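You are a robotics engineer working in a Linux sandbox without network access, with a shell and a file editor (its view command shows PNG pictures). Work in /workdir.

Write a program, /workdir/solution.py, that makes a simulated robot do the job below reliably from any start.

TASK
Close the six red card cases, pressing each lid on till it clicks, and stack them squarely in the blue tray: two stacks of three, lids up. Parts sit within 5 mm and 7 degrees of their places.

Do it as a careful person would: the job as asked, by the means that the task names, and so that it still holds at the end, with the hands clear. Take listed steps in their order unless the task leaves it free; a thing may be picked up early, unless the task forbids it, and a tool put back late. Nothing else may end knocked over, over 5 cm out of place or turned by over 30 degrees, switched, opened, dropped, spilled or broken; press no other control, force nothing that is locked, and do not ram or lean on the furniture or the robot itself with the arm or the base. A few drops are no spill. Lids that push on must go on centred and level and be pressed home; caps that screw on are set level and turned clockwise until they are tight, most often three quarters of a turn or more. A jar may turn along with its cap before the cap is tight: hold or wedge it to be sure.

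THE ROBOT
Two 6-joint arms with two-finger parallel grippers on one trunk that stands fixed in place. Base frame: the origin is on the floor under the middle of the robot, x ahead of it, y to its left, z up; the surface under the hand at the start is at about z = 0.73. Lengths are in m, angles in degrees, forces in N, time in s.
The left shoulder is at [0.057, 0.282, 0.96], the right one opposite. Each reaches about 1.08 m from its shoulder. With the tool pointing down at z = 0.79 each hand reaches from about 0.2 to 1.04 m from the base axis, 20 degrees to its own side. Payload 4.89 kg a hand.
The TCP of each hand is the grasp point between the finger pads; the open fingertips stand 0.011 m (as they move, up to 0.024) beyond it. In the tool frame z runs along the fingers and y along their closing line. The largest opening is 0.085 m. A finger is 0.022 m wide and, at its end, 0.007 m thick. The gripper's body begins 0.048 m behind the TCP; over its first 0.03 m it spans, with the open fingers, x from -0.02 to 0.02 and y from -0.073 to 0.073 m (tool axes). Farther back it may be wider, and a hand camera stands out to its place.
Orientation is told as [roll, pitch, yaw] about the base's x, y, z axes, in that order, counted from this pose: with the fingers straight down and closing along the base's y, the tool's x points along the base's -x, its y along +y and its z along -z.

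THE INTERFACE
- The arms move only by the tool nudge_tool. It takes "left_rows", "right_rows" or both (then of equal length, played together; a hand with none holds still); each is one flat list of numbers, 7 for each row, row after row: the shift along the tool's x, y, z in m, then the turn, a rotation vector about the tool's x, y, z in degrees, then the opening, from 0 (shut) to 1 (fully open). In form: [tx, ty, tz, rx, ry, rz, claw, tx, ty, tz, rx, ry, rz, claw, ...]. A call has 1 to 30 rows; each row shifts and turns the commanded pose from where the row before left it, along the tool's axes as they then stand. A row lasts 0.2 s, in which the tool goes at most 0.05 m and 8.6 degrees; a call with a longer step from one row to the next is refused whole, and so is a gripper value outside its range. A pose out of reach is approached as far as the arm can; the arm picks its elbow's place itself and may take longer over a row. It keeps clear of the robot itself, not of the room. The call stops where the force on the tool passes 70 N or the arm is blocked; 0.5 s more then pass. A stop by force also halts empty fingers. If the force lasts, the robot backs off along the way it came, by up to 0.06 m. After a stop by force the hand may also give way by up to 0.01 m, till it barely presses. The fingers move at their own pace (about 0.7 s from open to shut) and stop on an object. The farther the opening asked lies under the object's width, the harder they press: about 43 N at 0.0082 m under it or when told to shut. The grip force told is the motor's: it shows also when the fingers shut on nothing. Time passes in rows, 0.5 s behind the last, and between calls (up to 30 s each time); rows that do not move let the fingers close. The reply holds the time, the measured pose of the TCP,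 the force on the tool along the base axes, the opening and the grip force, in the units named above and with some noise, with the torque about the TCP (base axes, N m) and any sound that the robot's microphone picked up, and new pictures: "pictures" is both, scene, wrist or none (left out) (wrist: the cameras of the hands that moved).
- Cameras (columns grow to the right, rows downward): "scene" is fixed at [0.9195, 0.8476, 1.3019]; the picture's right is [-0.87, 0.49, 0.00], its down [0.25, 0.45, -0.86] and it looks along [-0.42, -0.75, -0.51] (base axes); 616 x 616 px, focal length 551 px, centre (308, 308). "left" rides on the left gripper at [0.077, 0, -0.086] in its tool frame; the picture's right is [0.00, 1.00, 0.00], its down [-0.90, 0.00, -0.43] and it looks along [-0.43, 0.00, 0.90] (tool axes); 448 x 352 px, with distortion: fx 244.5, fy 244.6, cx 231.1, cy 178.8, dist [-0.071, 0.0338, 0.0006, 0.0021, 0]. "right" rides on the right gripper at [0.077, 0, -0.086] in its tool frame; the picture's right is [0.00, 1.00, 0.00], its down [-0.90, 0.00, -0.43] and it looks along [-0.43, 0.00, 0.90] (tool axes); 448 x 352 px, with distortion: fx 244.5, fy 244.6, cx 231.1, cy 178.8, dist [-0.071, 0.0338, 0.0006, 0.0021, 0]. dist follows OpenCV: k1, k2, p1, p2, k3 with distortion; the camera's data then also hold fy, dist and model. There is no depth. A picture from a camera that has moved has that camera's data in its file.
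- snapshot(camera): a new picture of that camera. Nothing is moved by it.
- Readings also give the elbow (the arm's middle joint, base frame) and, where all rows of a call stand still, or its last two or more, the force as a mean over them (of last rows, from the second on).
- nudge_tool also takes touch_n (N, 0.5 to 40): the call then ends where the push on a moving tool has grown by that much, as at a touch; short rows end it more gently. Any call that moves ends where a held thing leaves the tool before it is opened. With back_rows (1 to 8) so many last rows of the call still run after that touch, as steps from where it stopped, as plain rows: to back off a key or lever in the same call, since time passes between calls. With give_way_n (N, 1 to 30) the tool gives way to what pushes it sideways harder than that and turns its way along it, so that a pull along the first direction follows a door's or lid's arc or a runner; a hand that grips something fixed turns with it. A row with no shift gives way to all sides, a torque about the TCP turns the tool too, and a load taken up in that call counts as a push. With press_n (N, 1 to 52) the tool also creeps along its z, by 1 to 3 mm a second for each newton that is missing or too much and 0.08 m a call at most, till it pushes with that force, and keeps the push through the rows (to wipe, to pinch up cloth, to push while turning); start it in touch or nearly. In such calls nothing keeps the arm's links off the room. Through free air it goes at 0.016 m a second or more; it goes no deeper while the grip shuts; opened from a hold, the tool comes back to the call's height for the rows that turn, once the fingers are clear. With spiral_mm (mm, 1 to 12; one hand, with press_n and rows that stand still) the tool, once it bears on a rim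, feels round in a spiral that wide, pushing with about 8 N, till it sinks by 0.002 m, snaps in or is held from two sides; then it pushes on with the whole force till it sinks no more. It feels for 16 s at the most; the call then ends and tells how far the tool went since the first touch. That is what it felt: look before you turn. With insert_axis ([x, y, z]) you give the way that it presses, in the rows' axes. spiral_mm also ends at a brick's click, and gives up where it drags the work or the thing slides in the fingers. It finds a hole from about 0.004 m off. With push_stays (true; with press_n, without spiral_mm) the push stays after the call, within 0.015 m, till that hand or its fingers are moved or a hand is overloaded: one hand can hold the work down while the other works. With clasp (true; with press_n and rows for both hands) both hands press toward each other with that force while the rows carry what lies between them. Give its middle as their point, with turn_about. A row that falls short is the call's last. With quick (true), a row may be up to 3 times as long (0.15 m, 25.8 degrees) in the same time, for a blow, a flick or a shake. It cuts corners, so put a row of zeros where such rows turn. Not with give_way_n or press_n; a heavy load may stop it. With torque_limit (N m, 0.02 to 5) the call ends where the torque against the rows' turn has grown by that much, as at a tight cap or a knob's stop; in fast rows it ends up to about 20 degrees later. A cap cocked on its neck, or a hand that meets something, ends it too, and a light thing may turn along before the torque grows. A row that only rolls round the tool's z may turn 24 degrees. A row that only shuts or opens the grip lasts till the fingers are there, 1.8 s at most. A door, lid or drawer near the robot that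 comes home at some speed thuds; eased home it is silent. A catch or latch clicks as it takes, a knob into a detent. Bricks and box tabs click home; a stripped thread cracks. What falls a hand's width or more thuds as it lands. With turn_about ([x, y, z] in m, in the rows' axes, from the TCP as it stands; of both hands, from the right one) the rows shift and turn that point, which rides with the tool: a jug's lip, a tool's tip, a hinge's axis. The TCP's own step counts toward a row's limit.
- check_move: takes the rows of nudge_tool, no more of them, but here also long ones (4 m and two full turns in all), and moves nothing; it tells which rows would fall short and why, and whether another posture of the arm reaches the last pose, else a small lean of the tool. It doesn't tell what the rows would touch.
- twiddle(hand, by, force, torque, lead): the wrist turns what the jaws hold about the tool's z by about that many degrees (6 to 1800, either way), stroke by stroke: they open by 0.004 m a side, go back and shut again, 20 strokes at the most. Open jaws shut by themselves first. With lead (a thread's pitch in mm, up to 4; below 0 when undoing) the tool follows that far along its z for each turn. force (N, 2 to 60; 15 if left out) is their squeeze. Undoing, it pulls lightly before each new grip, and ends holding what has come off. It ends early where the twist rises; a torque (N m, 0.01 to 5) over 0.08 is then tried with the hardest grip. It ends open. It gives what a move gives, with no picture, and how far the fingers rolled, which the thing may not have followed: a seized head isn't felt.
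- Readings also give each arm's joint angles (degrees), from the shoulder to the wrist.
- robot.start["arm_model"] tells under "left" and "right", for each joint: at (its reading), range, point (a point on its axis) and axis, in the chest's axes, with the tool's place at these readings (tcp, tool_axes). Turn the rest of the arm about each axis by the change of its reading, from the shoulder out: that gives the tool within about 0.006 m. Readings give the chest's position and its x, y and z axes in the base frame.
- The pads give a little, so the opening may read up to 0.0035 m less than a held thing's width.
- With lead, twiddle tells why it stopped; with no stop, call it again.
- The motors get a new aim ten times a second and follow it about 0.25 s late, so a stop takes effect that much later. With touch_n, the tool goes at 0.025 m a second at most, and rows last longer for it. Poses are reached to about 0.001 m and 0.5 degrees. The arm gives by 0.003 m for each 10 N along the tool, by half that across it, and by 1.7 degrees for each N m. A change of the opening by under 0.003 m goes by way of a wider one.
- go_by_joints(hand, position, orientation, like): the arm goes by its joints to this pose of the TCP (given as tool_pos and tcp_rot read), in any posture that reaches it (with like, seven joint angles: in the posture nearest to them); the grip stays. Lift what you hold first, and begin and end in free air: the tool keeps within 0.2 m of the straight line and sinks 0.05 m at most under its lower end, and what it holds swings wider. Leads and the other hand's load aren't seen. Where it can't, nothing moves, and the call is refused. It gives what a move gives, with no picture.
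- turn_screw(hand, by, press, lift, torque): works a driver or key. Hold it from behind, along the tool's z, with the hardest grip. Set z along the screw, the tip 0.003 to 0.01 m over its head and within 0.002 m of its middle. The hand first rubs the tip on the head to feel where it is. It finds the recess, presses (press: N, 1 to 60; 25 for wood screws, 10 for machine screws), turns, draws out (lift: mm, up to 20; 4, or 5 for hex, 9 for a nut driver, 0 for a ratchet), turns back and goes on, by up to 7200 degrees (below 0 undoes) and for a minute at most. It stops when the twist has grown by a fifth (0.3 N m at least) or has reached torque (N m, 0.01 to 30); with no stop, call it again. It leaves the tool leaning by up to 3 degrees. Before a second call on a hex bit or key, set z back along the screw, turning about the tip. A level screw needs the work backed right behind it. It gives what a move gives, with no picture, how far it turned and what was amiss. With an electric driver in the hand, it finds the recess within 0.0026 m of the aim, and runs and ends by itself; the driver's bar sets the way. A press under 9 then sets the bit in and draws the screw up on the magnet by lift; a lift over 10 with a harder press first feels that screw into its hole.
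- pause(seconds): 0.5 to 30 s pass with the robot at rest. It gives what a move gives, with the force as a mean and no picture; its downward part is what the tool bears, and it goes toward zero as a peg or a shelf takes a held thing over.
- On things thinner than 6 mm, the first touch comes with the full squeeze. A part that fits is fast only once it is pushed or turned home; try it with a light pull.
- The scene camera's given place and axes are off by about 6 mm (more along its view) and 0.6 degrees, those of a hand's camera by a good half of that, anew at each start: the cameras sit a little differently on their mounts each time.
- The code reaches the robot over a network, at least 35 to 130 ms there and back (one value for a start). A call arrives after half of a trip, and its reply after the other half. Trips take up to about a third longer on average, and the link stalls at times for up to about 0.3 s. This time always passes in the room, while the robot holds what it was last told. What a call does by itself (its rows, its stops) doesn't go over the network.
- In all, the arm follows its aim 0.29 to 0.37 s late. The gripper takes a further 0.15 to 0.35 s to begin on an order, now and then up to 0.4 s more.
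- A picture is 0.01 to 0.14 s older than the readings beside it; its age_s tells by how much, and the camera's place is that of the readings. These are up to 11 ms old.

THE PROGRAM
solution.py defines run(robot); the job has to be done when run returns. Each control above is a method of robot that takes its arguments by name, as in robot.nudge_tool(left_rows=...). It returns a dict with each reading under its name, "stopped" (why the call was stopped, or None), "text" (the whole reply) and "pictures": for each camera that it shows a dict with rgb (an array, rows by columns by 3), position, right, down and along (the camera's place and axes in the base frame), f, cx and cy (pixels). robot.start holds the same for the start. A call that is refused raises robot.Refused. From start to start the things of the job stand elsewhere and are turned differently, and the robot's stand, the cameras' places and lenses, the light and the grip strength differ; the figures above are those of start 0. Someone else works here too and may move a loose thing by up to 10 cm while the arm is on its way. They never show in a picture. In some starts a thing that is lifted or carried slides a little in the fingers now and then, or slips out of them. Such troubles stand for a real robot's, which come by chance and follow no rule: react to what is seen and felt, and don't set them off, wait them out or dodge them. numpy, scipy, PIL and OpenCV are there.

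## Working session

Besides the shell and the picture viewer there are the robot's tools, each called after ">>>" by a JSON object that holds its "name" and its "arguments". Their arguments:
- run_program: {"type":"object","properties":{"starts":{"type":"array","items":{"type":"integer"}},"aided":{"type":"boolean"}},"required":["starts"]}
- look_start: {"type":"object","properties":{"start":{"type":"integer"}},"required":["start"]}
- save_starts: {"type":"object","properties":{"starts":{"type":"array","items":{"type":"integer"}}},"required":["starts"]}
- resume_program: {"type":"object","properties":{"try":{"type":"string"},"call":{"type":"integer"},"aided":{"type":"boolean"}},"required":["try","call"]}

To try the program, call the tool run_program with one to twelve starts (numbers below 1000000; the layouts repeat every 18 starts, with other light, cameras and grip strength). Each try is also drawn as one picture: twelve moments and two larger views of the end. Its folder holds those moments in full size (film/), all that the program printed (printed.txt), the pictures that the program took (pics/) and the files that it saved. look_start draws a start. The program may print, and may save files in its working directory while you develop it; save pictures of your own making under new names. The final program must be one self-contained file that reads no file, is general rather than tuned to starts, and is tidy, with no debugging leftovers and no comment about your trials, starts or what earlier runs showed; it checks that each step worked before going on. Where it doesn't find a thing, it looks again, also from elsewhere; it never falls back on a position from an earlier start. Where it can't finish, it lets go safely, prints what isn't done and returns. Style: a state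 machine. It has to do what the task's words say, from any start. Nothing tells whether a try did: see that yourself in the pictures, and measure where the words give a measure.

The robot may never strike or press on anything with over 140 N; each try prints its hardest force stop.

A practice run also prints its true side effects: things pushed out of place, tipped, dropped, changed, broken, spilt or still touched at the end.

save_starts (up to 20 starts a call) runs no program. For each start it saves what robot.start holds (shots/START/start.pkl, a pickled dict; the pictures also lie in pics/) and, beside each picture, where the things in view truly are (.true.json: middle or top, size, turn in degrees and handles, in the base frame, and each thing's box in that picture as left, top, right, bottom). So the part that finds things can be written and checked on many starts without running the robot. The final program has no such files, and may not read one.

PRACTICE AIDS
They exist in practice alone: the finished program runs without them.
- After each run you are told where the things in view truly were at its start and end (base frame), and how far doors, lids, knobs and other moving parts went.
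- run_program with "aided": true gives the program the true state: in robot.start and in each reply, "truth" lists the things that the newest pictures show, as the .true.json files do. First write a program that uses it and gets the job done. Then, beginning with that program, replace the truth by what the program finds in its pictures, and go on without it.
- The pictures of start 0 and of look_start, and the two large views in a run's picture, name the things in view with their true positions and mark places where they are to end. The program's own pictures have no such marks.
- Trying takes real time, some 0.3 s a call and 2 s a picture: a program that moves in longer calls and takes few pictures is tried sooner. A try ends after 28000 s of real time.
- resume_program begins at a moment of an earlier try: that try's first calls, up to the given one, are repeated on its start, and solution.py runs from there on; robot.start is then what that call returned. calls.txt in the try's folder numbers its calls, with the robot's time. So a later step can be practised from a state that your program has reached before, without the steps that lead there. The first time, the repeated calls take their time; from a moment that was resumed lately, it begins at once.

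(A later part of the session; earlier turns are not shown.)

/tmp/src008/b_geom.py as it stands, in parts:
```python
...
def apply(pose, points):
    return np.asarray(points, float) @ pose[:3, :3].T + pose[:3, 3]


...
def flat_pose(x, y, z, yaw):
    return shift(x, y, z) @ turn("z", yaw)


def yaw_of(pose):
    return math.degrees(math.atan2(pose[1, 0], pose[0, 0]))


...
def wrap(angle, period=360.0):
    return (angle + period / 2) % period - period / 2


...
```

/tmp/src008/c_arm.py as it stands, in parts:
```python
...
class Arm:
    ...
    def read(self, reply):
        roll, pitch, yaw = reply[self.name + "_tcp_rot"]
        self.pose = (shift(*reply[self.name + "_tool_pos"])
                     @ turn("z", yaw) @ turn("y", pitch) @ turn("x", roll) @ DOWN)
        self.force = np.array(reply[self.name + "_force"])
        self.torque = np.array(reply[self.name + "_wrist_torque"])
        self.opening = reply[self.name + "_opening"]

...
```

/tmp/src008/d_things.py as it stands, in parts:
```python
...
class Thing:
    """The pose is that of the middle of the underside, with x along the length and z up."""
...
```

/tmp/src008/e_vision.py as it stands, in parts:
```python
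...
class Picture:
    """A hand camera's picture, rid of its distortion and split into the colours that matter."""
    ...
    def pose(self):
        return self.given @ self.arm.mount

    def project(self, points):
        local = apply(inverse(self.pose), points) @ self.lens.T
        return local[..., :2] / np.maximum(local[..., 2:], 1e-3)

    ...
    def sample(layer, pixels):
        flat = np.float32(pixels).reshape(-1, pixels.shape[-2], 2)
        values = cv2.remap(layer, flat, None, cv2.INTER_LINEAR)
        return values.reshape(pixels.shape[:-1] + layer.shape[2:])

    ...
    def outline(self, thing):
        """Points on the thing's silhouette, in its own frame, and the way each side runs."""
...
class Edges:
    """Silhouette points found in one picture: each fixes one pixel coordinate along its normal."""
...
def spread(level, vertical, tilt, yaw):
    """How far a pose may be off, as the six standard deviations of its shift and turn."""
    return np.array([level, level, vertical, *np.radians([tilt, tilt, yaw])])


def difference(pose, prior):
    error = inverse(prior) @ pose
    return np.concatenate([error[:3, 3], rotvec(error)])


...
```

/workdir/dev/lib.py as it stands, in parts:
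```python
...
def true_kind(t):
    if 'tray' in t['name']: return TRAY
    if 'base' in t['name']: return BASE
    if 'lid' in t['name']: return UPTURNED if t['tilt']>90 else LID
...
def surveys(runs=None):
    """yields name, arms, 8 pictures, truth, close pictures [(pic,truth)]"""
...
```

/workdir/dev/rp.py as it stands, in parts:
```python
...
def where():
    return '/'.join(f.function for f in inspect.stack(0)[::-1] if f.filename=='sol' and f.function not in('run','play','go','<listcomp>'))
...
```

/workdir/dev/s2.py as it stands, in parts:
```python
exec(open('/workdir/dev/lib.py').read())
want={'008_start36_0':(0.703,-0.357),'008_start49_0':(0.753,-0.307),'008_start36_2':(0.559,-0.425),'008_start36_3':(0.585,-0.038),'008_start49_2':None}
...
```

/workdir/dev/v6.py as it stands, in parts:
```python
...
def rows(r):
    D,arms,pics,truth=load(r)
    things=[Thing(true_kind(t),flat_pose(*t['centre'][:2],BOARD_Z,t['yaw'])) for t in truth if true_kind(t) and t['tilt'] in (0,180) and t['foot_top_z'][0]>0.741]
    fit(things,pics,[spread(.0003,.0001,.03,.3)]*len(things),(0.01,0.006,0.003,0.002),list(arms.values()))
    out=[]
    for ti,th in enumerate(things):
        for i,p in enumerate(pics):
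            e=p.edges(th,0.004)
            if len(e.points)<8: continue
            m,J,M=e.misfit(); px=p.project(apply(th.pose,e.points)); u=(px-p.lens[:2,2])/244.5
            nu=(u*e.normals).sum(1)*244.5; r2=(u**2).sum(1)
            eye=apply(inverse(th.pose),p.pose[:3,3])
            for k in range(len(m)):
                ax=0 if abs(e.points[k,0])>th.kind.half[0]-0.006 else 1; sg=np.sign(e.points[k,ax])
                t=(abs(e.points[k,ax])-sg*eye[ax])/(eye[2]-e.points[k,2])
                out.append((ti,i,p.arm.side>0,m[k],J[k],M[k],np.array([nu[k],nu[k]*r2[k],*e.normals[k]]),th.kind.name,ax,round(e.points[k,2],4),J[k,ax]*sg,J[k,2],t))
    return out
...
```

```bash
cd /workdir; export OMP_NUM_THREADS=1; cat > dev/bench.py <<'EOF'
exec(open('/workdir/dev/lib.py').read())
np.set_printoptions(precision=2,suppress=True,linewidth=200)
V=dict(chroma=0,glare=0,win=3.5)
for a in sys.argv[1:]:
    k,v=a.split('='); V[k]=float(v)
def edges(self, thing, reach):
        points, runs = self.outline(thing)
        pixels = self.project(apply(thing.pose, points))
        along = self.project(apply(thing.pose, points + 0.001 * runs)) - pixels
        normals = along[:, ::-1] * [-1, 1] / np.maximum(np.linalg.norm(along, axis=1), 1e-9)[:, None]
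        scale = self.lens[0, 0] / np.linalg.norm(thing.pose[:3, 3] - self.pose[:3, 3])
        count = int(2 * max(2.5, reach * scale))
        def across(layer, steps):
            return self.sample(layer, pixels[:, None] + steps[..., None] * normals[:, None])
        steps = np.arange(-count - 2, count + 6) / 2
        inside = across(self.mask[thing.kind.colour], steps[None]) > 0.5
        border = inside[:, :-7] & inside[:, 2:-5] & ~inside[:, 3:-4] & ~inside[:, 7:]
        nearness = border / (1 + np.abs(steps[2:-5] - 0.5))
        mid=steps[2 + nearness.argmax(axis=1), None]
        steps = mid + np.arange(-7, 6) / 2
        colours = across(self.rgb, steps)
        colours = colours + V['chroma']*(colours-colours.mean(axis=2,keepdims=True))
        contrast = np.linalg.norm(colours - colours[:, -1:], axis=2)
        drop = contrast[:, :-2] - contrast[:, 2:]
        before, middle, after = drop[:, :-2], drop[:, 1:-1], drop[:, 2:]
        peaks = middle * ((middle >= before) & (middle >= after)) * np.exp(-(np.arange(-4, 5) / V['win']) ** 2)
        best = np.arange(len(points)), peaks.argmax(axis=1)
        bend = np.minimum((before - 2 * middle + after)[best], -1e-6)
        offset = steps[:, 2:-2][best] + (before - after)[best] / bend / 4
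        visible = across(self.clear, steps[:, [0, -1]]).min(axis=1) > 0.9
        peaked=peaks[best]>2
        if V.get('fall'): offset=np.where(peaked,offset,mid[:,0]-V['fall']); peaked|=True
        if V['glare']:
            light=across(self.rgb[...,0],offset[:,None]+np.array([0,.75,1.5,2.25,3,4.5,6]))
            visible&=~(border.any(axis=1)&(light[:,1:4].max(axis=1)>light[:,4:].min(axis=1)*(1+V['glare'])+4))
        found = border.any(axis=1) & peaked & visible
        places = np.sum(pixels * normals, axis=1) + offset
        return Edges(self, thing, points[found], normals[found], places[found], int(visible.sum()),
                     tolerance=max(1.3, V.get('tol',0.0009) * scale))
if 'src' not in V: Picture.edges=edges
rng=np.random.default_rng(0); S=[]; C=[]
def thing_of(t,n=0.0015):
    k=true_kind(t); return Thing(k,flat_pose(t['centre'][0]+rng.normal(0,n),t['centre'][1]+rng.normal(0,n),BOARD_Z,t['yaw']+rng.normal(0,n*500)))
def flat(t): return true_kind(t) and abs(wrap(t['tilt'],180))<1 and abs(t['foot_top_z'][0]-.742)<.0015 and t['centre'][1]<.65
def err(th,t,m):
    e=th.pose[:3,:3].T@(th.pose[:3,3]-t['centre'])*1000; return [KN.index(th.kind),e[0],e[1],wrap(yaw_of(th.pose)-t['yaw'],180),m]
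KN=[BASE,LID,UPTURNED,TRAY]
for name,arms,pics,truth,close in surveys():
    if name[:3]=='008' and name[-1] in'2345' and not close: continue
    T=[t for t in truth if flat(t)]; th=[thing_of(t) for t in T]
    for r in((0.012,0.006,0.003),(0.004,0.003)): M=fit(th,pics,[spread(.01,.0002,.1,6)]*len(th),r,list(arms.values()))
    S+=[err(*x) for x in zip(th,T,M)]
    for pic,tr in close:
        for t in filter(flat,tr):
            p=thing_of(t)
            if p.kind is TRAY or pic.edges(p,.003).expected<60: continue
            pts,_=pic.outline(p); vis=(pic.sample(pic.clear,pic.project(apply(p.pose,pts)))>.9).reshape(4,40).mean(1)
            if vis[2:].min()<.5 or vis[:2].max()<.5: continue
            m,=fit([p],[pic],[spread(.012,.0001,.02,6)],(.012,.005,.003)); C.append(err(p,t,m))
print(V)
for n,A in(('survey',np.array(S)),('close',np.array(C))):
    for k in range(4):
        a=A[A[:,0]==k]
        if len(a): print(' ',n,KN[k].name[:4],len(a),'rms',np.sqrt((a[:,1:4]**2).mean(0)),'max',np.abs(a[:,1:4]).max(0),'match min/10%/med',np.percentile(a[:,4],[0,10,50]))
EOF
(time python3 dev/bench.py; python3 dev/bench.py chroma=2 glare=0.08; python3 dev/bench.py chroma=1 glare=0.08 fall=1 ) > /tmp/a.txt 2>&1 & (python3 dev/bench.py glare=0.08;  python3 dev/bench.py chroma=2; python3 dev/bench.py chroma=1 glare=0.04 ) > /tmp/b.txt; wait; cat /tmp/a.txt /tmp/b.txt
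```

```text
{'chroma': 0, 'glare': 0, 'win': 3.5}
  survey base 147 rms [0.88 1.03 0.28] max [1.78 3.01 0.79] match min/10%/med [0.6  0.72 0.85]
  survey lid 107 rms [0.84 0.7  0.32] max [1.87 1.96 1.16] match min/10%/med [0.58 0.81 0.92]
  survey uptu 44 rms [0.92 1.02 0.2 ] max [2.07 2.03 0.46] match min/10%/med [0.56 0.62 0.82]
  survey tray 26 rms [0.65 0.71 0.18] max [1.26 1.33 0.34] match min/10%/med [0.39 0.44 0.84]
  close base 36 rms [1.1  0.91 0.53] max [2.72 1.87 1.5 ] match min/10%/med [0.47 0.51 0.68]
  close lid 18 rms [3.91 1.16 0.77] max [10.15  3.64  2.16] match min/10%/med [0.25 0.45 0.76]
  close uptu 27 rms [1.03 1.07 0.26] max [2.26 1.94 0.64] match min/10%/med [0.28 0.49 0.59]

real	0m49.332s
user	0m46.794s
sys	0m0.955s
{'chroma': 2.0, 'glare': 0.08, 'win': 3.5}
  survey base 147 rms [0.9  0.94 0.3 ] max [2.27 2.52 1.39] match min/10%/med [0.53 0.76 0.94]
  survey lid 107 rms [0.86 0.7  0.22] max [1.54 1.89 0.66] match min/10%/med [0.66 0.83 0.93]
  survey uptu 44 rms [0.84 0.9  0.18] max [1.72 1.62 0.48] match min/10%/med [0.46 0.8  0.94]
  survey tray 26 rms [0.68 0.72 0.12] max [1.19 1.43 0.25] match min/10%/med [0.46 0.49 0.89]
  close base 36 rms [1.02 0.78 0.37] max [2.36 1.44 0.88] match min/10%/med [0.5  0.56 0.74]
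  close lid 18 rms [2.39 0.77 0.65] max [7.23 1.99 2.  ] match min/10%/med [0.21 0.39 0.85]
  close uptu 16 rms [1.18 0.79 0.26] max [2.29 1.29 0.59] match min/10%/med [0.34 0.42 0.66]
{'chroma': 1.0, 'glare': 0.08, 'win': 3.5, 'fall': 1.0}
  survey base 147 rms [0.9  0.99 0.34] max [2.41 2.84 1.57] match min/10%/med [0.51 0.76 0.94]
  survey lid 107 rms [0.86 0.82 0.31] max [1.78 4.06 2.25] match min/10%/med [0.6  0.82 0.93]
  survey uptu 44 rms [0.84 0.88 0.18] max [1.92 1.67 0.46] match min/10%/med [0.45 0.78 0.91]
  survey tray 26 rms [0.59 0.72 0.14] max [1.05 1.45 0.3 ] match min/10%/med [0.48 0.5  0.88]
  close base 34 rms [0.92 0.76 0.35] max [2.11 1.52 1.01] match min/10%/med [0.49 0.57 0.73]
  close lid 18 rms [3.44 0.92 0.78] max [12.08  2.71  2.57] match min/10%/med [0.22 0.53 0.85]
  close uptu 15 rms [1.17 0.79 0.38] max [2.21 1.31 0.9 ] match min/10%/med [0.53 0.53 0.64]
{'chroma': 0, 'glare': 0.08, 'win': 3.5}
  survey base 147 rms [0.88 0.97 0.33] max [1.99 2.6  1.38] match min/10%/med [0.52 0.71 0.9 ]
  survey lid 107 rms [0.86 0.72 0.24] max [1.9  3.07 0.82] match min/10%/med [0.59 0.81 0.93]
  survey uptu 44 rms [0.97 0.84 0.2 ] max [2.11 1.83 0.51] match min/10%/med [0.44 0.61 0.82]
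  survey tray 26 rms [0.66 0.72 0.19] max [1.31 1.44 0.35] match min/10%/med [0.42 0.45 0.87]
  close base 35 rms [0.88 0.92 0.38] max [2.1  1.84 0.99] match min/10%/med [0.41 0.44 0.6 ]
  close lid 18 rms [2.48 0.85 0.66] max [7.28 2.24 1.9 ] match min/10%/med [0.2  0.38 0.82]
  close uptu 17 rms [2.49 0.77 0.41] max [8.93 1.24 1.16] match min/10%/med [0.13 0.38 0.55]
{'chroma': 2.0, 'glare': 0, 'win': 3.5}
  survey base 147 rms [0.88 0.97 0.25] max [1.92 2.8  0.79] match min/10%/med [0.61 0.72 0.89]
  survey lid 107 rms [0.85 0.69 0.27] max [1.67 1.74 1.13] match min/10%/med [0.57 0.79 0.92]
  survey uptu 44 rms [0.86 0.98 0.18] max [1.67 1.86 0.4 ] match min/10%/med [0.71 0.77 0.95]
  survey tray 26 rms [0.68 0.69 0.13] max [1.31 1.32 0.26] match min/10%/med [0.46 0.49 0.87]
  close base 36 rms [1.11 0.79 0.53] max [2.5  1.44 1.17] match min/10%/med [0.48 0.57 0.72]
  close lid 18 rms [4.03 0.77 0.63] max [12.05  2.09  2.3 ] match min/10%/med [0.23 0.38 0.75]
  close uptu 27 rms [1.07 0.84 0.24] max [2.3  1.69 0.61] match min/10%/med [0.5  0.57 0.65]
{'chroma': 1.0, 'glare': 0.04, 'win': 3.5}
  survey base 147 rms [0.91 0.98 0.38] max [2.21 2.65 1.95] match min/10%/med [0.44 0.72 0.93]
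  survey lid 107 rms [0.84 0.67 0.23] max [1.73 1.74 0.86] match min/10%/med [0.56 0.83 0.94]
  survey uptu 44 rms [0.96 0.85 0.19] max [1.97 1.62 0.47] match min/10%/med [0.34 0.66 0.89]
  survey tray 26 rms [0.66 0.74 0.14] max [1.17 1.51 0.26] match min/10%/med [0.45 0.47 0.89]
  close base 30 rms [0.95 0.83 0.36] max [2.11 1.52 0.89] match min/10%/med [0.41 0.47 0.69]
  close lid 18 rms [2.41 1.28 1.01] max [7.18 3.66 3.77] match min/10%/med [0.18 0.37 0.83]
  close uptu 11 rms [2.94 1.08 0.66] max [8.87 2.31 1.65] match min/10%/med [0.13 0.2  0.55]
```

```bash
cd /workdir; export OMP_NUM_THREADS=1; python3 - <<'EOF'
s=open('dev/bench.py').read()
s=s.replace("    for pic,tr in close:","""    if V.get('show'):
        E=np.array([[*t['centre'][:2],*((p.pose[:2,3]-t['centre'][:2])*1000)] for p,t in zip(th,T)]); y0=np.mean(E[:,1])
        print(name,'L',E[E[:,1]>y0,2:].mean(0),E[E[:,1]>y0,2:].std(0),'R',E[E[:,1]<y0,2:].mean(0),E[E[:,1]<y0,2:].std(0),*[difference(a.mount,np.eye(4))*[1e3,1e3,1e3,57,57,57] for a in arms.values()]); continue
    for pic,tr in close:""")
open('dev/bench.py','w').write(s)
EOF
python3 dev/bench.py chroma=2 glare=0.08 show=1 2>&1 | head -27
```

```text
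007_18 L [-0.62  0.72] [0.21 0.23] R [-0.71  1.09] [0.2  0.18] [ 0.08  0.07 10.37 -0.07 -0.    0.17] [-3.05  0.61 -0.25 -0.1   0.09 -0.44]
007_19 L [-0.11  0.17] [0.25 0.09] R [-0.76  0.48] [0.37 0.29] [-2.15  0.37  1.29 -0.18  0.04  0.22] [-4.84  0.35  3.51 -0.38 -0.1   0.35]
007_20 L [0.3  0.12] [0.27 0.26] R [0.95 0.17] [0.69 0.18] [ 0.29 -1.03 -3.05 -0.22 -0.04 -0.2 ] [-1.18 -0.37  0.55  0.32  0.01  0.08]
007_21 L [0.25 0.  ] [0.28 0.4 ] R [ 1.08 -1.17] [0.38 0.2 ] [ 2.72  0.4   5.24  0.14 -0.29 -0.12] [-0.65 -2.39 -4.31  0.38  0.19 -0.44]
007_22 L [-0.28  0.39] [0.26 0.34] R [ 0.52 -0.43] [0.34 0.17] [-2.24 -4.76 -4.94 -0.28  0.1   0.27] [ 2.39 -0.97 -3.56 -0.28 -0.06  0.25]
007_23 L [0.16 0.41] [0.11 0.07] R [0.68 0.77] [0.45 0.25] [ 0.54  4.78  1.85 -0.12  0.3  -0.04] [-2.8   1.85  2.09 -0.16 -0.08 -0.15]
007_24 L [ 0.42 -0.07] [0.45 0.27] R [-0.92 -0.51] [0.45 0.21] [-1.2   3.9   6.9   0.16  0.14  0.45] [ 2.08 -1.04  3.15  0.01 -0.31 -0.11]
007_26 L [ 0.4  -0.27] [0.68 0.33] R [-0.67 -0.83] [0.36 0.23] [-2.97  0.36  4.49 -0.37 -0.03  0.47] [ 1.42  2.72  3.25  0.11 -0.09  0.2 ]
008_start36_0 L [0.26 0.91] [0.39 0.21] R [1.67 1.06] [0.45 0.17] [ 0.4  -0.74  6.17  0.19  0.07 -0.6 ] [-1.31  0.79  3.67  0.15 -0.15 -0.34]
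008_start36_1 L [0.08 1.1 ] [0.32 0.13] R [1.42 1.12] [0.49 0.34] [ 0.64 -0.54  6.32  0.2   0.06 -0.61] [-2.6   1.21  3.72  0.23  0.05 -0.35]
008_start36_3 L [0.16 0.89] [0.2  0.25] R [1.49 0.97] [0.42 0.29] [ 1.1  -0.77  6.32  0.19 -0.02 -0.58] [-2.07  1.08  3.5   0.22 -0.05 -0.36]
008_start36_4 L [0.11 1.16] [0.36 0.22] R [1.66 1.01] [0.52 0.21] [ 0.34 -0.64  6.15  0.23  0.13 -0.65] [-1.93  0.85  3.08  0.17 -0.08 -0.36]
008_start37_0 L [-0.4   0.02] [0.5  0.21] R [-1.42  0.39] [0.31 0.21] [-0.72  2.05 -0.17 -0.   -0.11 -0.05] [-0.17  0.24 -0.29  0.02 -0.14  0.21]
008_start37_1 L [-0.04  0.03] [0.2  0.23] R [-1.08  0.18] [0.24 0.18] [-0.15  2.05 -0.49 -0.02 -0.19 -0.07] [-0.44  0.47 -0.37  0.02 -0.12  0.2 ]
008_start37_2 L [-0.11 -0.1 ] [0.25 0.18] R [-1.46  0.29] [0.2  0.15] [-0.47  2.05 -0.31 -0.03 -0.14 -0.01] [ 0.16  0.13 -0.35  0.01 -0.21  0.2 ]
008_start37_3 L [ 0.1  -0.24] [0.26 0.31] R [-1.23  0.17] [0.31 0.32] [-0.26  1.88 -0.18 -0.03 -0.19 -0.02] [ 0.18  0.5  -0.28  0.04 -0.22  0.22]
008_start37_4 L [-0.06 -0.27] [0.23 0.13] R [-1.14  0.2 ] [0.27 0.21] [-0.65  2.33 -0.28  0.03 -0.12 -0.08] [ 0.08  0.37 -0.71  0.02 -0.19  0.26]
008_start37_5 L [ 0.27 -0.19] [0.75 0.12] R [-1.22  0.16] [0.3  0.21] [-0.54  2.01 -0.13 -0.05 -0.13 -0.04] [-0.07 -0.34 -0.42 -0.08 -0.18  0.21]
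008_start40_0 L [ 0.19 -0.3 ] [0.26 0.39] R [ 1.12 -1.54] [0.6  0.42] [ 0.06 -1.39  0.05 -0.27  0.03  0.09] [-2.52  0.74  4.31  0.08 -0.15  0.14]
008_start40_1 L [ 0.34 -0.28] [0.25 0.4 ] R [ 1.16 -1.35] [0.56 0.14] [ 0.23 -1.25  0.12 -0.26 -0.02  0.13] [-3.04  1.3   4.36  0.14 -0.1   0.19]
008_start40_2 L [ 0.41 -0.27] [0.34 0.44] R [ 1.2  -1.49] [0.49 0.16] [-0.07 -1.62  0.1  -0.31  0.02  0.05] [-2.16  1.01  4.34  0.11 -0.22  0.21]
008_start49_0 L [ 0.18 -0.19] [0.52 0.32] R [-0.39 -1.31] [0.35 0.37] [ 2.86 -0.08  3.7  -0.15 -0.24  0.25] [ 1.93 -4.49 11.96  0.09  0.17  0.21]
008_start49_1 L [ 0.42 -0.37] [0.54 0.43] R [-0.38 -1.45] [0.42 0.31] [ 3.47  0.85  3.52 -0.04 -0.37  0.29] [ 2.22 -4.4  11.86  0.11  0.13  0.19]
008_start49_3 L [ 0.29 -0.19] [0.68 0.3 ] R [-0.4  -1.41] [0.36 0.2 ] [ 3.17  0.22  3.53 -0.12 -0.32  0.24] [ 1.46 -4.5  11.96  0.1   0.22  0.18]
008_start49_4 L [ 0.32 -0.16] [0.6  0.34] R [-0.48 -1.21] [0.49 0.23] [ 2.81  0.55  3.49 -0.06 -0.25  0.28] [ 2.08 -4.62 11.99  0.07  0.16  0.18]
008_start49_5 L [ 0.3  -0.09] [0.63 0.33] R [-0.47 -1.23] [0.32 0.25] [ 2.96  0.39  3.51 -0.08 -0.25  0.28] [ 1.84 -4.77 12.08  0.06  0.21  0.19]
{'chroma': 2.0, 'glare': 0.08, 'win': 3.5, 'show': 1.0}
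```

```bash
cd /workdir && ls && wc -l src/*.py && cat src/a_head.py src/b_geom.py src/c_arm.py src/d_things.py
```

```text
all.txt
dev
m0.png
m1.png
m2.png
pics
runs
shots
solution.py
src
start0
w.png
z.png
   15 src/a_head.py
   70 src/b_geom.py
  177 src/c_arm.py
  106 src/d_things.py
  271 src/e_vision.py
  234 src/f_plan.py
  465 src/g_job.py
 1338 total
"""Closes six card cases and stacks them in the tray, two stacks of three.

The job is a state machine (see Job).  Lengths are in m, angles in degrees.  A pose is a
4 x 4 matrix in the base frame.
"""
import copy
import itertools
import math
from dataclasses import dataclass
from enum import Enum, auto

import cv2
import numpy as np
from scipy.optimize import linear_sum_assignment
from scipy.spatial.transform import Rotation
# ---------------------------------------------------------------------------- geometry

DOWN = np.diag([-1.0, 1.0, -1.0, 1.0])      # a tool that points straight down, yaw 0


def shift(x=0.0, y=0.0, z=0.0):
    pose = np.eye(4)
    pose[:3, 3] = x, y, z
    return pose


def turn(axis, degrees):
    i, j = {"x": (1, 2), "y": (2, 0), "z": (0, 1)}[axis]
    c, s = math.cos(math.radians(degrees)), math.sin(math.radians(degrees))
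    pose = np.eye(4)
    pose[i, i], pose[i, j], pose[j, i], pose[j, j] = c, -s, s, c
    return pose


def spin(vector):
    """The turn by a rotation vector given in radians."""
    pose = np.eye(4)
    pose[:3, :3] = cv2.Rodrigues(np.asarray(vector, float))[0]
    return pose


def inverse(pose):
    result = np.eye(4)
    result[:3, :3] = pose[:3, :3].T
    result[:3, 3] = -pose[:3, :3].T @ pose[:3, 3]
    return result


def apply(pose, points):
    return np.asarray(points, float) @ pose[:3, :3].T + pose[:3, 3]


def rotvec(pose):
    return Rotation.from_matrix(pose[:3, :3]).as_rotvec()


def raised(pose, height):
    return shift(z=height) @ pose


def flat_pose(x, y, z, yaw):
    return shift(x, y, z) @ turn("z", yaw)


def yaw_of(pose):
    return math.degrees(math.atan2(pose[1, 0], pose[0, 0]))


def tilt_of(pose):
    return math.degrees(math.acos(min(1.0, abs(pose[2, 2]))))


def wrap(angle, period=360.0):
    return (angle + period / 2) % period - period / 2


def apart(a, b):
    """The level distance between two poses."""
    return math.hypot(a[0, 3] - b[0, 3], a[1, 3] - b[1, 3])


def cross(a, b):
    return np.array([a[1] * b[2] - a[2] * b[1], a[2] * b[0] - a[0] * b[2], a[0] * b[1] - a[1] * b[0]])


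# -------------------------------------------------------------------------------- arms

ROW_SHIFT, ROW_TURN = 0.045, 8.3    # the longest row that is sent
MAX_OPENING = 0.085
MIN_ELBOW = 10.0                    # a straighter arm is out of reach
MIN_WRIST = 12.0                    # nearer to its stretched pose the wrist would whirl


class Arm:
    """One arm: its kinematics, the pose it was last sent to and its camera's true mount."""

    def __init__(self, name, start):
        model = start["arm_model"][name]
        point, axis = np.array(model["point"]), np.array(model["axis"])

        def in_plane(link):
            return np.linalg.norm(link - axis[1] * (link @ axis[1]))

        self.name = name
        self.side = 1 if name == "left" else -1
        self.root = point[0] + start["chest position"]
        self.upper, self.fore = in_plane(point[3] - point[1]), in_plane(point[4] - point[3])
        self.offset = abs((point[5] - point[0]) @ axis[1])
        self.wrist = abs((point[6] - point[5]) @ axis[5])
        self.hand = abs((np.array(model["tcp"]) - point[5]) @ axis[6])
        self.low, self.high = (np.delete(model["range"], 2, axis=0) + [4.0, -4.0]).T
        self.low[2] = MIN_ELBOW
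        self.low[4], self.high[4] = MIN_WRIST, 180.0 - MIN_WRIST
        self.mount = np.eye(4)
        self.claw = 1.0
        self.read(start)
        self.aim = self.pose

    def read(self, reply):
        roll, pitch, yaw = reply[self.name + "_tcp_rot"]
        self.pose = (shift(*reply[self.name + "_tool_pos"])
                     @ turn("z", yaw) @ turn("y", pitch) @ turn("x", roll) @ DOWN)
        self.force = np.array(reply[self.name + "_force"])
        self.torque = np.array(reply[self.name + "_wrist_torque"])
        self.opening = reply[self.name + "_opening"]

    def joints(self, pose):
        """The joint angles for a tool pose with the elbow up, or None if it is out of reach."""
        tool_x, tool_z = pose[:3, 0], pose[:3, 2]
        centre = pose[:3, 3] - self.hand * tool_z - self.root
        radius = math.hypot(centre[0], centre[1])
        if radius < 2 * self.offset:
            return None
        heading = math.atan2(centre[1], centre[0]) + self.side * math.asin(self.offset / radius)
        ahead = np.array([math.cos(heading), math.sin(heading), 0.0])
        normal = np.array([-ahead[1], ahead[0], 0.0])
        link = cross(tool_z, normal)
        link /= max(math.sqrt(link @ link), 1e-9)
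        end = centre - self.wrist * link
        out, up = end @ ahead, end[2]
        bend = (out ** 2 + up ** 2 - self.upper ** 2 - self.fore ** 2) / (2 * self.upper * self.fore)
        if abs(bend) > 1:
            return None
        elbow = math.acos(bend)
        shoulder = (math.atan2(out, up)
                    - math.atan2(self.fore * math.sin(elbow), self.upper + self.fore * bend))
        angles = np.degrees([
            -self.side * heading, shoulder, elbow,
            shoulder + elbow - math.atan2(-link[2], link @ ahead),
            math.acos(np.clip(-self.side * tool_z @ normal, -1, 1)),
            -self.side * math.atan2(cross(tool_x, link) @ tool_z, -link @ tool_x)])
        return angles if np.all((angles >= self.low) & (angles <= self.high)) else None

    def forward(self, angles):
        base, shoulder, elbow, pitch, swing, roll = angles
        return (shift(*self.root) @ turn("z", -self.side * base) @ shift(y=-self.side * self.offset)
                @ turn("y", shoulder) @ shift(z=self.upper) @ turn("y", elbow) @ shift(z=self.fore)
                @ turn("y", -pitch) @ shift(x=self.wrist) @ turn("x", self.side * (swing - 90))
                @ DOWN @ turn("z", -self.side * roll) @ shift(z=self.hand))

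    def follows(self, poses):
        """Whether the arm gets through these poses without a jump of a joint."""
        before = None
        for pose in poses:
            angles = self.joints(pose)
            if angles is None or (before is not None and np.abs(angles - before).max() > 45):
                return False
            before = angles
        return True

    def line(self, start, goal, step=ROW_SHIFT):
        """Poses, a row apart, from start to goal: straight if the arm can, else by its joints."""
        change = goal @ inverse(start)
        way = goal[:3, 3] - start[:3, 3]
        twist = math.degrees(math.atan2(change[1, 0] - change[0, 1], change[0, 0] + change[1, 1]))
        lean = rotvec(turn("z", -twist) @ change)
        for yaw in (twist, twist - math.copysign(360, twist)):
            angle = math.hypot(yaw, math.degrees(np.linalg.norm(lean)))
            count = max(1, math.ceil(np.linalg.norm(way) / step), math.ceil(angle / ROW_TURN))
            poses = []
            for share in np.arange(1, count + 1) / count:
                pose = turn("z", yaw * share) @ spin(lean * share) @ start
                pose[:3, 3] = start[:3, 3] + way * share
                poses.append(pose)
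            if count == 1 or self.follows(poses):
                return poses
        return self.arc(start, goal)

    def arc(self, start, goal):
        first, last = self.joints(start), self.joints(goal)
        if first is None or last is None:
            return None
        count = math.ceil(np.abs(last - first).sum() / ROW_TURN
                          + np.linalg.norm(goal[:3, 3] - start[:3, 3]) / ROW_SHIFT)
        poses = [self.forward(first + (last - first) * i / count) for i in range(1, count)] + [goal]
        lowest = min(start[2, 3], goal[2, 3])
        return [raised(pose, max(0.0, lowest - pose[2, 3])) for pose in poses]

    def route(self, *stops, step=ROW_SHIFT):
        """The poses from the present aim through the stops, or None if there is no way."""
        poses = []
        for start, goal in zip((self.aim,) + stops, stops):
            leg = self.line(start, goal, step)
            if leg is None:
                return None
            poses += leg
        return poses


class Robot:
    """Sends paths to the arms and keeps their readings."""

    def __init__(self, link):
        self.link = link
        self.arms = [Arm(name, link.start) for name in ("left", "right")]
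        self.reply = link.start

    def other(self, arm):
        return self.arms[arm is self.arms[0]]

    def play(self, paths, rest=1, **options):
        """Plays {arm: poses} together, then some still rows.  True if nothing stopped it."""
        count = max(len(poses) for poses in paths.values()) + rest
        paths = {arm: poses + poses[-1:] * (count - len(poses)) for arm, poses in paths.items()}
        for first in range(0, count, 30):
            rows = {}
            for arm, poses in paths.items():
                numbers = rows[arm.name + "_rows"] = []
                for pose in poses[first:first + 30]:
                    step = inverse(arm.aim) @ pose
                    numbers += [*step[:3, 3], *np.degrees(rotvec(step)), arm.claw]
                    arm.aim = pose
            rows = {key: [round(float(v), 7) for v in numbers] for key, numbers in rows.items()}
            self.reply = self.link.nudge_tool(**rows, **options)
            for arm in self.arms:
                arm.read(self.reply)
            for arm in paths:
                self.track(arm)
            if self.reply["stopped"]:
                return False
        return True

    def track(self, arm):
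        """Draws the remembered aim toward the measured pose, so that errors do not add up."""
        error = inverse(arm.aim) @ arm.pose
        if self.reply["stopped"]:
            arm.aim = arm.pose
        elif np.linalg.norm(arm.force) < 2.5:
            gain = 1.0 if np.linalg.norm(error[:3, 3]) > 0.003 else 0.3
            arm.aim = arm.aim @ shift(*error[:3, 3] * gain) @ spin(rotvec(error) * gain)

    def heard(self, sound):
        return any(sound in line for line in self.reply["text"].splitlines() if line.startswith("heard"))



    def touched(self):
        return "as much as was asked" in (self.reply["stopped"] or "")

    def lost(self, arm):
        stopped = self.reply["stopped"] or ""
        return f"{arm.name} hand" in stopped and "left the tool" in stopped

# ------------------------------------------------------------------------------ things

TABLE_Z, BOARD_Z = 0.730, 0.742
BOARD_HALF = np.array([0.44, 0.17])
TRAY_ON_BOARD = 0.04                # from the board's middle toward its rail
POCKETS = (-0.058, 0.058)           # along the tray
POCKET_FLOOR = 0.004
HALF = np.array([0.0625, 0.040])    # half the length and width of a base, a lid or a case
HEIGHT, CASE_HEIGHT = 0.022, 0.025
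DIVIDER = 0.0375                    # from a base's middle to the wall across it
CASES, STACK_HEIGHT = 6, 3


@dataclass(frozen=True, eq=False)
class Kind:
    """A sort of thing.  Its outline is a pile of rectangles, each given as (inset, height)."""
    name: str
    colour: str
    half: np.ndarray
    profile: tuple

    @property
    def height(self):
        return self.profile[-1][1]


BASE = Kind("base", "red", HALF, ((0.0, 0.0), (0.0, 0.002), (0.0032, HEIGHT)))
LID = Kind("lid", "red", HALF, ((0.0003, 0.0), (0.0003, 0.0185), (0.0036, HEIGHT)))
UPTURNED = Kind("upturned lid", "red", HALF, ((0.0036, 0.0), (0.0005, 0.0035), (0.0006, HEIGHT)))
CASE = Kind("case", "red", HALF, ((0.0, 0.0), (0.0003, 0.0215), (0.0036, CASE_HEIGHT)))
STACKED = Kind("stacked case", "red", HALF, CASE.profile[1:])     # its foot doesn't show
TRAY = Kind("tray", "blue", np.array([0.106, 0.0705]), ((0.0003, 0.0), (0.0003, 0.014)))
RAIL = Kind("rail", "wood", np.array([BOARD_HALF[0], 0.004]), ((0.0, 0.0), (0.0, 0.024)))
BOARD = Kind("board", "grey", BOARD_HALF, ((0.0, 0.0), (0.0, BOARD_Z - TABLE_Z)))


def lattice(xs, ys, zs):
    return np.array(list(itertools.product(xs, ys, zs)))


@dataclass(eq=False)
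class Thing:
    """The pose is that of the middle of the underside, with x along the length and z up."""
    kind: Kind
    pose: np.ndarray

    def corners(self):
        x, y = self.kind.half
        return apply(self.pose, lattice((-x, x), (-y, y), (0, self.kind.height)))

    @property
    def lies_flat(self):
        return tilt_of(self.pose) < 0.5 and abs(self.pose[2, 3] - BOARD_Z) < 0.002


class World:
    """Where everything is believed to be."""

    def __init__(self, tray):
        if tray.pose[:2, 1] @ tray.pose[:2, 3] < 0:
            tray.pose = tray.pose @ turn("z", 180)      # its y points away from the robot
        self.tray = tray
        self.parts = []
        self.stacks = ([], [])

    @property
    def board(self):
        return self.tray.pose @ shift(y=-TRAY_ON_BOARD)

    @property
    def stacked(self):
        return self.stacks[0] + self.stacks[1]

    def of(self, *kinds):
        return [part for part in self.parts if part.kind in kinds]

    def place(self, pocket, level):
        """Where the case at this level of this pocket's stack belongs."""
        return self.tray.pose @ flat_pose(POCKETS[pocket], 0, POCKET_FLOOR + level * CASE_HEIGHT, 90)

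    def overhang(self, points):
        """How far each point is outside the board."""
        return np.max(np.abs(apply(inverse(self.board), points)[..., :2]) - BOARD_HALF, axis=-1)

    def blocked(self, points, margin, but=None):
        """For each point, whether it is in or under something."""
        fixed = [Thing(BOARD, raised(self.board, -BOARD.height)), self.tray,
                 Thing(RAIL, self.board @ shift(y=BOARD_HALF[1] - RAIL.half[1]))]
        result = points[..., 2] < TABLE_Z + margin
        for thing in (*fixed, *self.parts, *self.stacked):
            if thing is not but:
                local = apply(inverse(thing.pose), points)
                result |= ((np.abs(local[..., 0]) < thing.kind.half[0] + margin)
                           & (np.abs(local[..., 1]) < thing.kind.half[1] + margin)
                           & (local[..., 2] < thing.kind.height + margin))
        return result

    def free_spots(self, but=None):
        """Poses on the board where a part would lie with room for the fingers beside it."""
        board = self.board
        spots = np.array([board @ flat_pose(*spot[:2], 0, spot[2]) for spot in lattice(
            np.arange(-0.38, 0.39, 0.02), np.arange(-0.12, 0.111, 0.0115 * 2), (0, 45, 90, 135))])
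        room = lattice(np.linspace(-0.072, 0.072, 9), np.linspace(-0.05, 0.05, 7), [0.01])
        points = np.einsum("sij,pj->spi", spots[:, :3, :3], room) + spots[:, None, :3, 3]
        return spots[~self.blocked(points, 0.002, but).any(axis=1) & (self.overhang(points).max(axis=1) < 0.012)]
```

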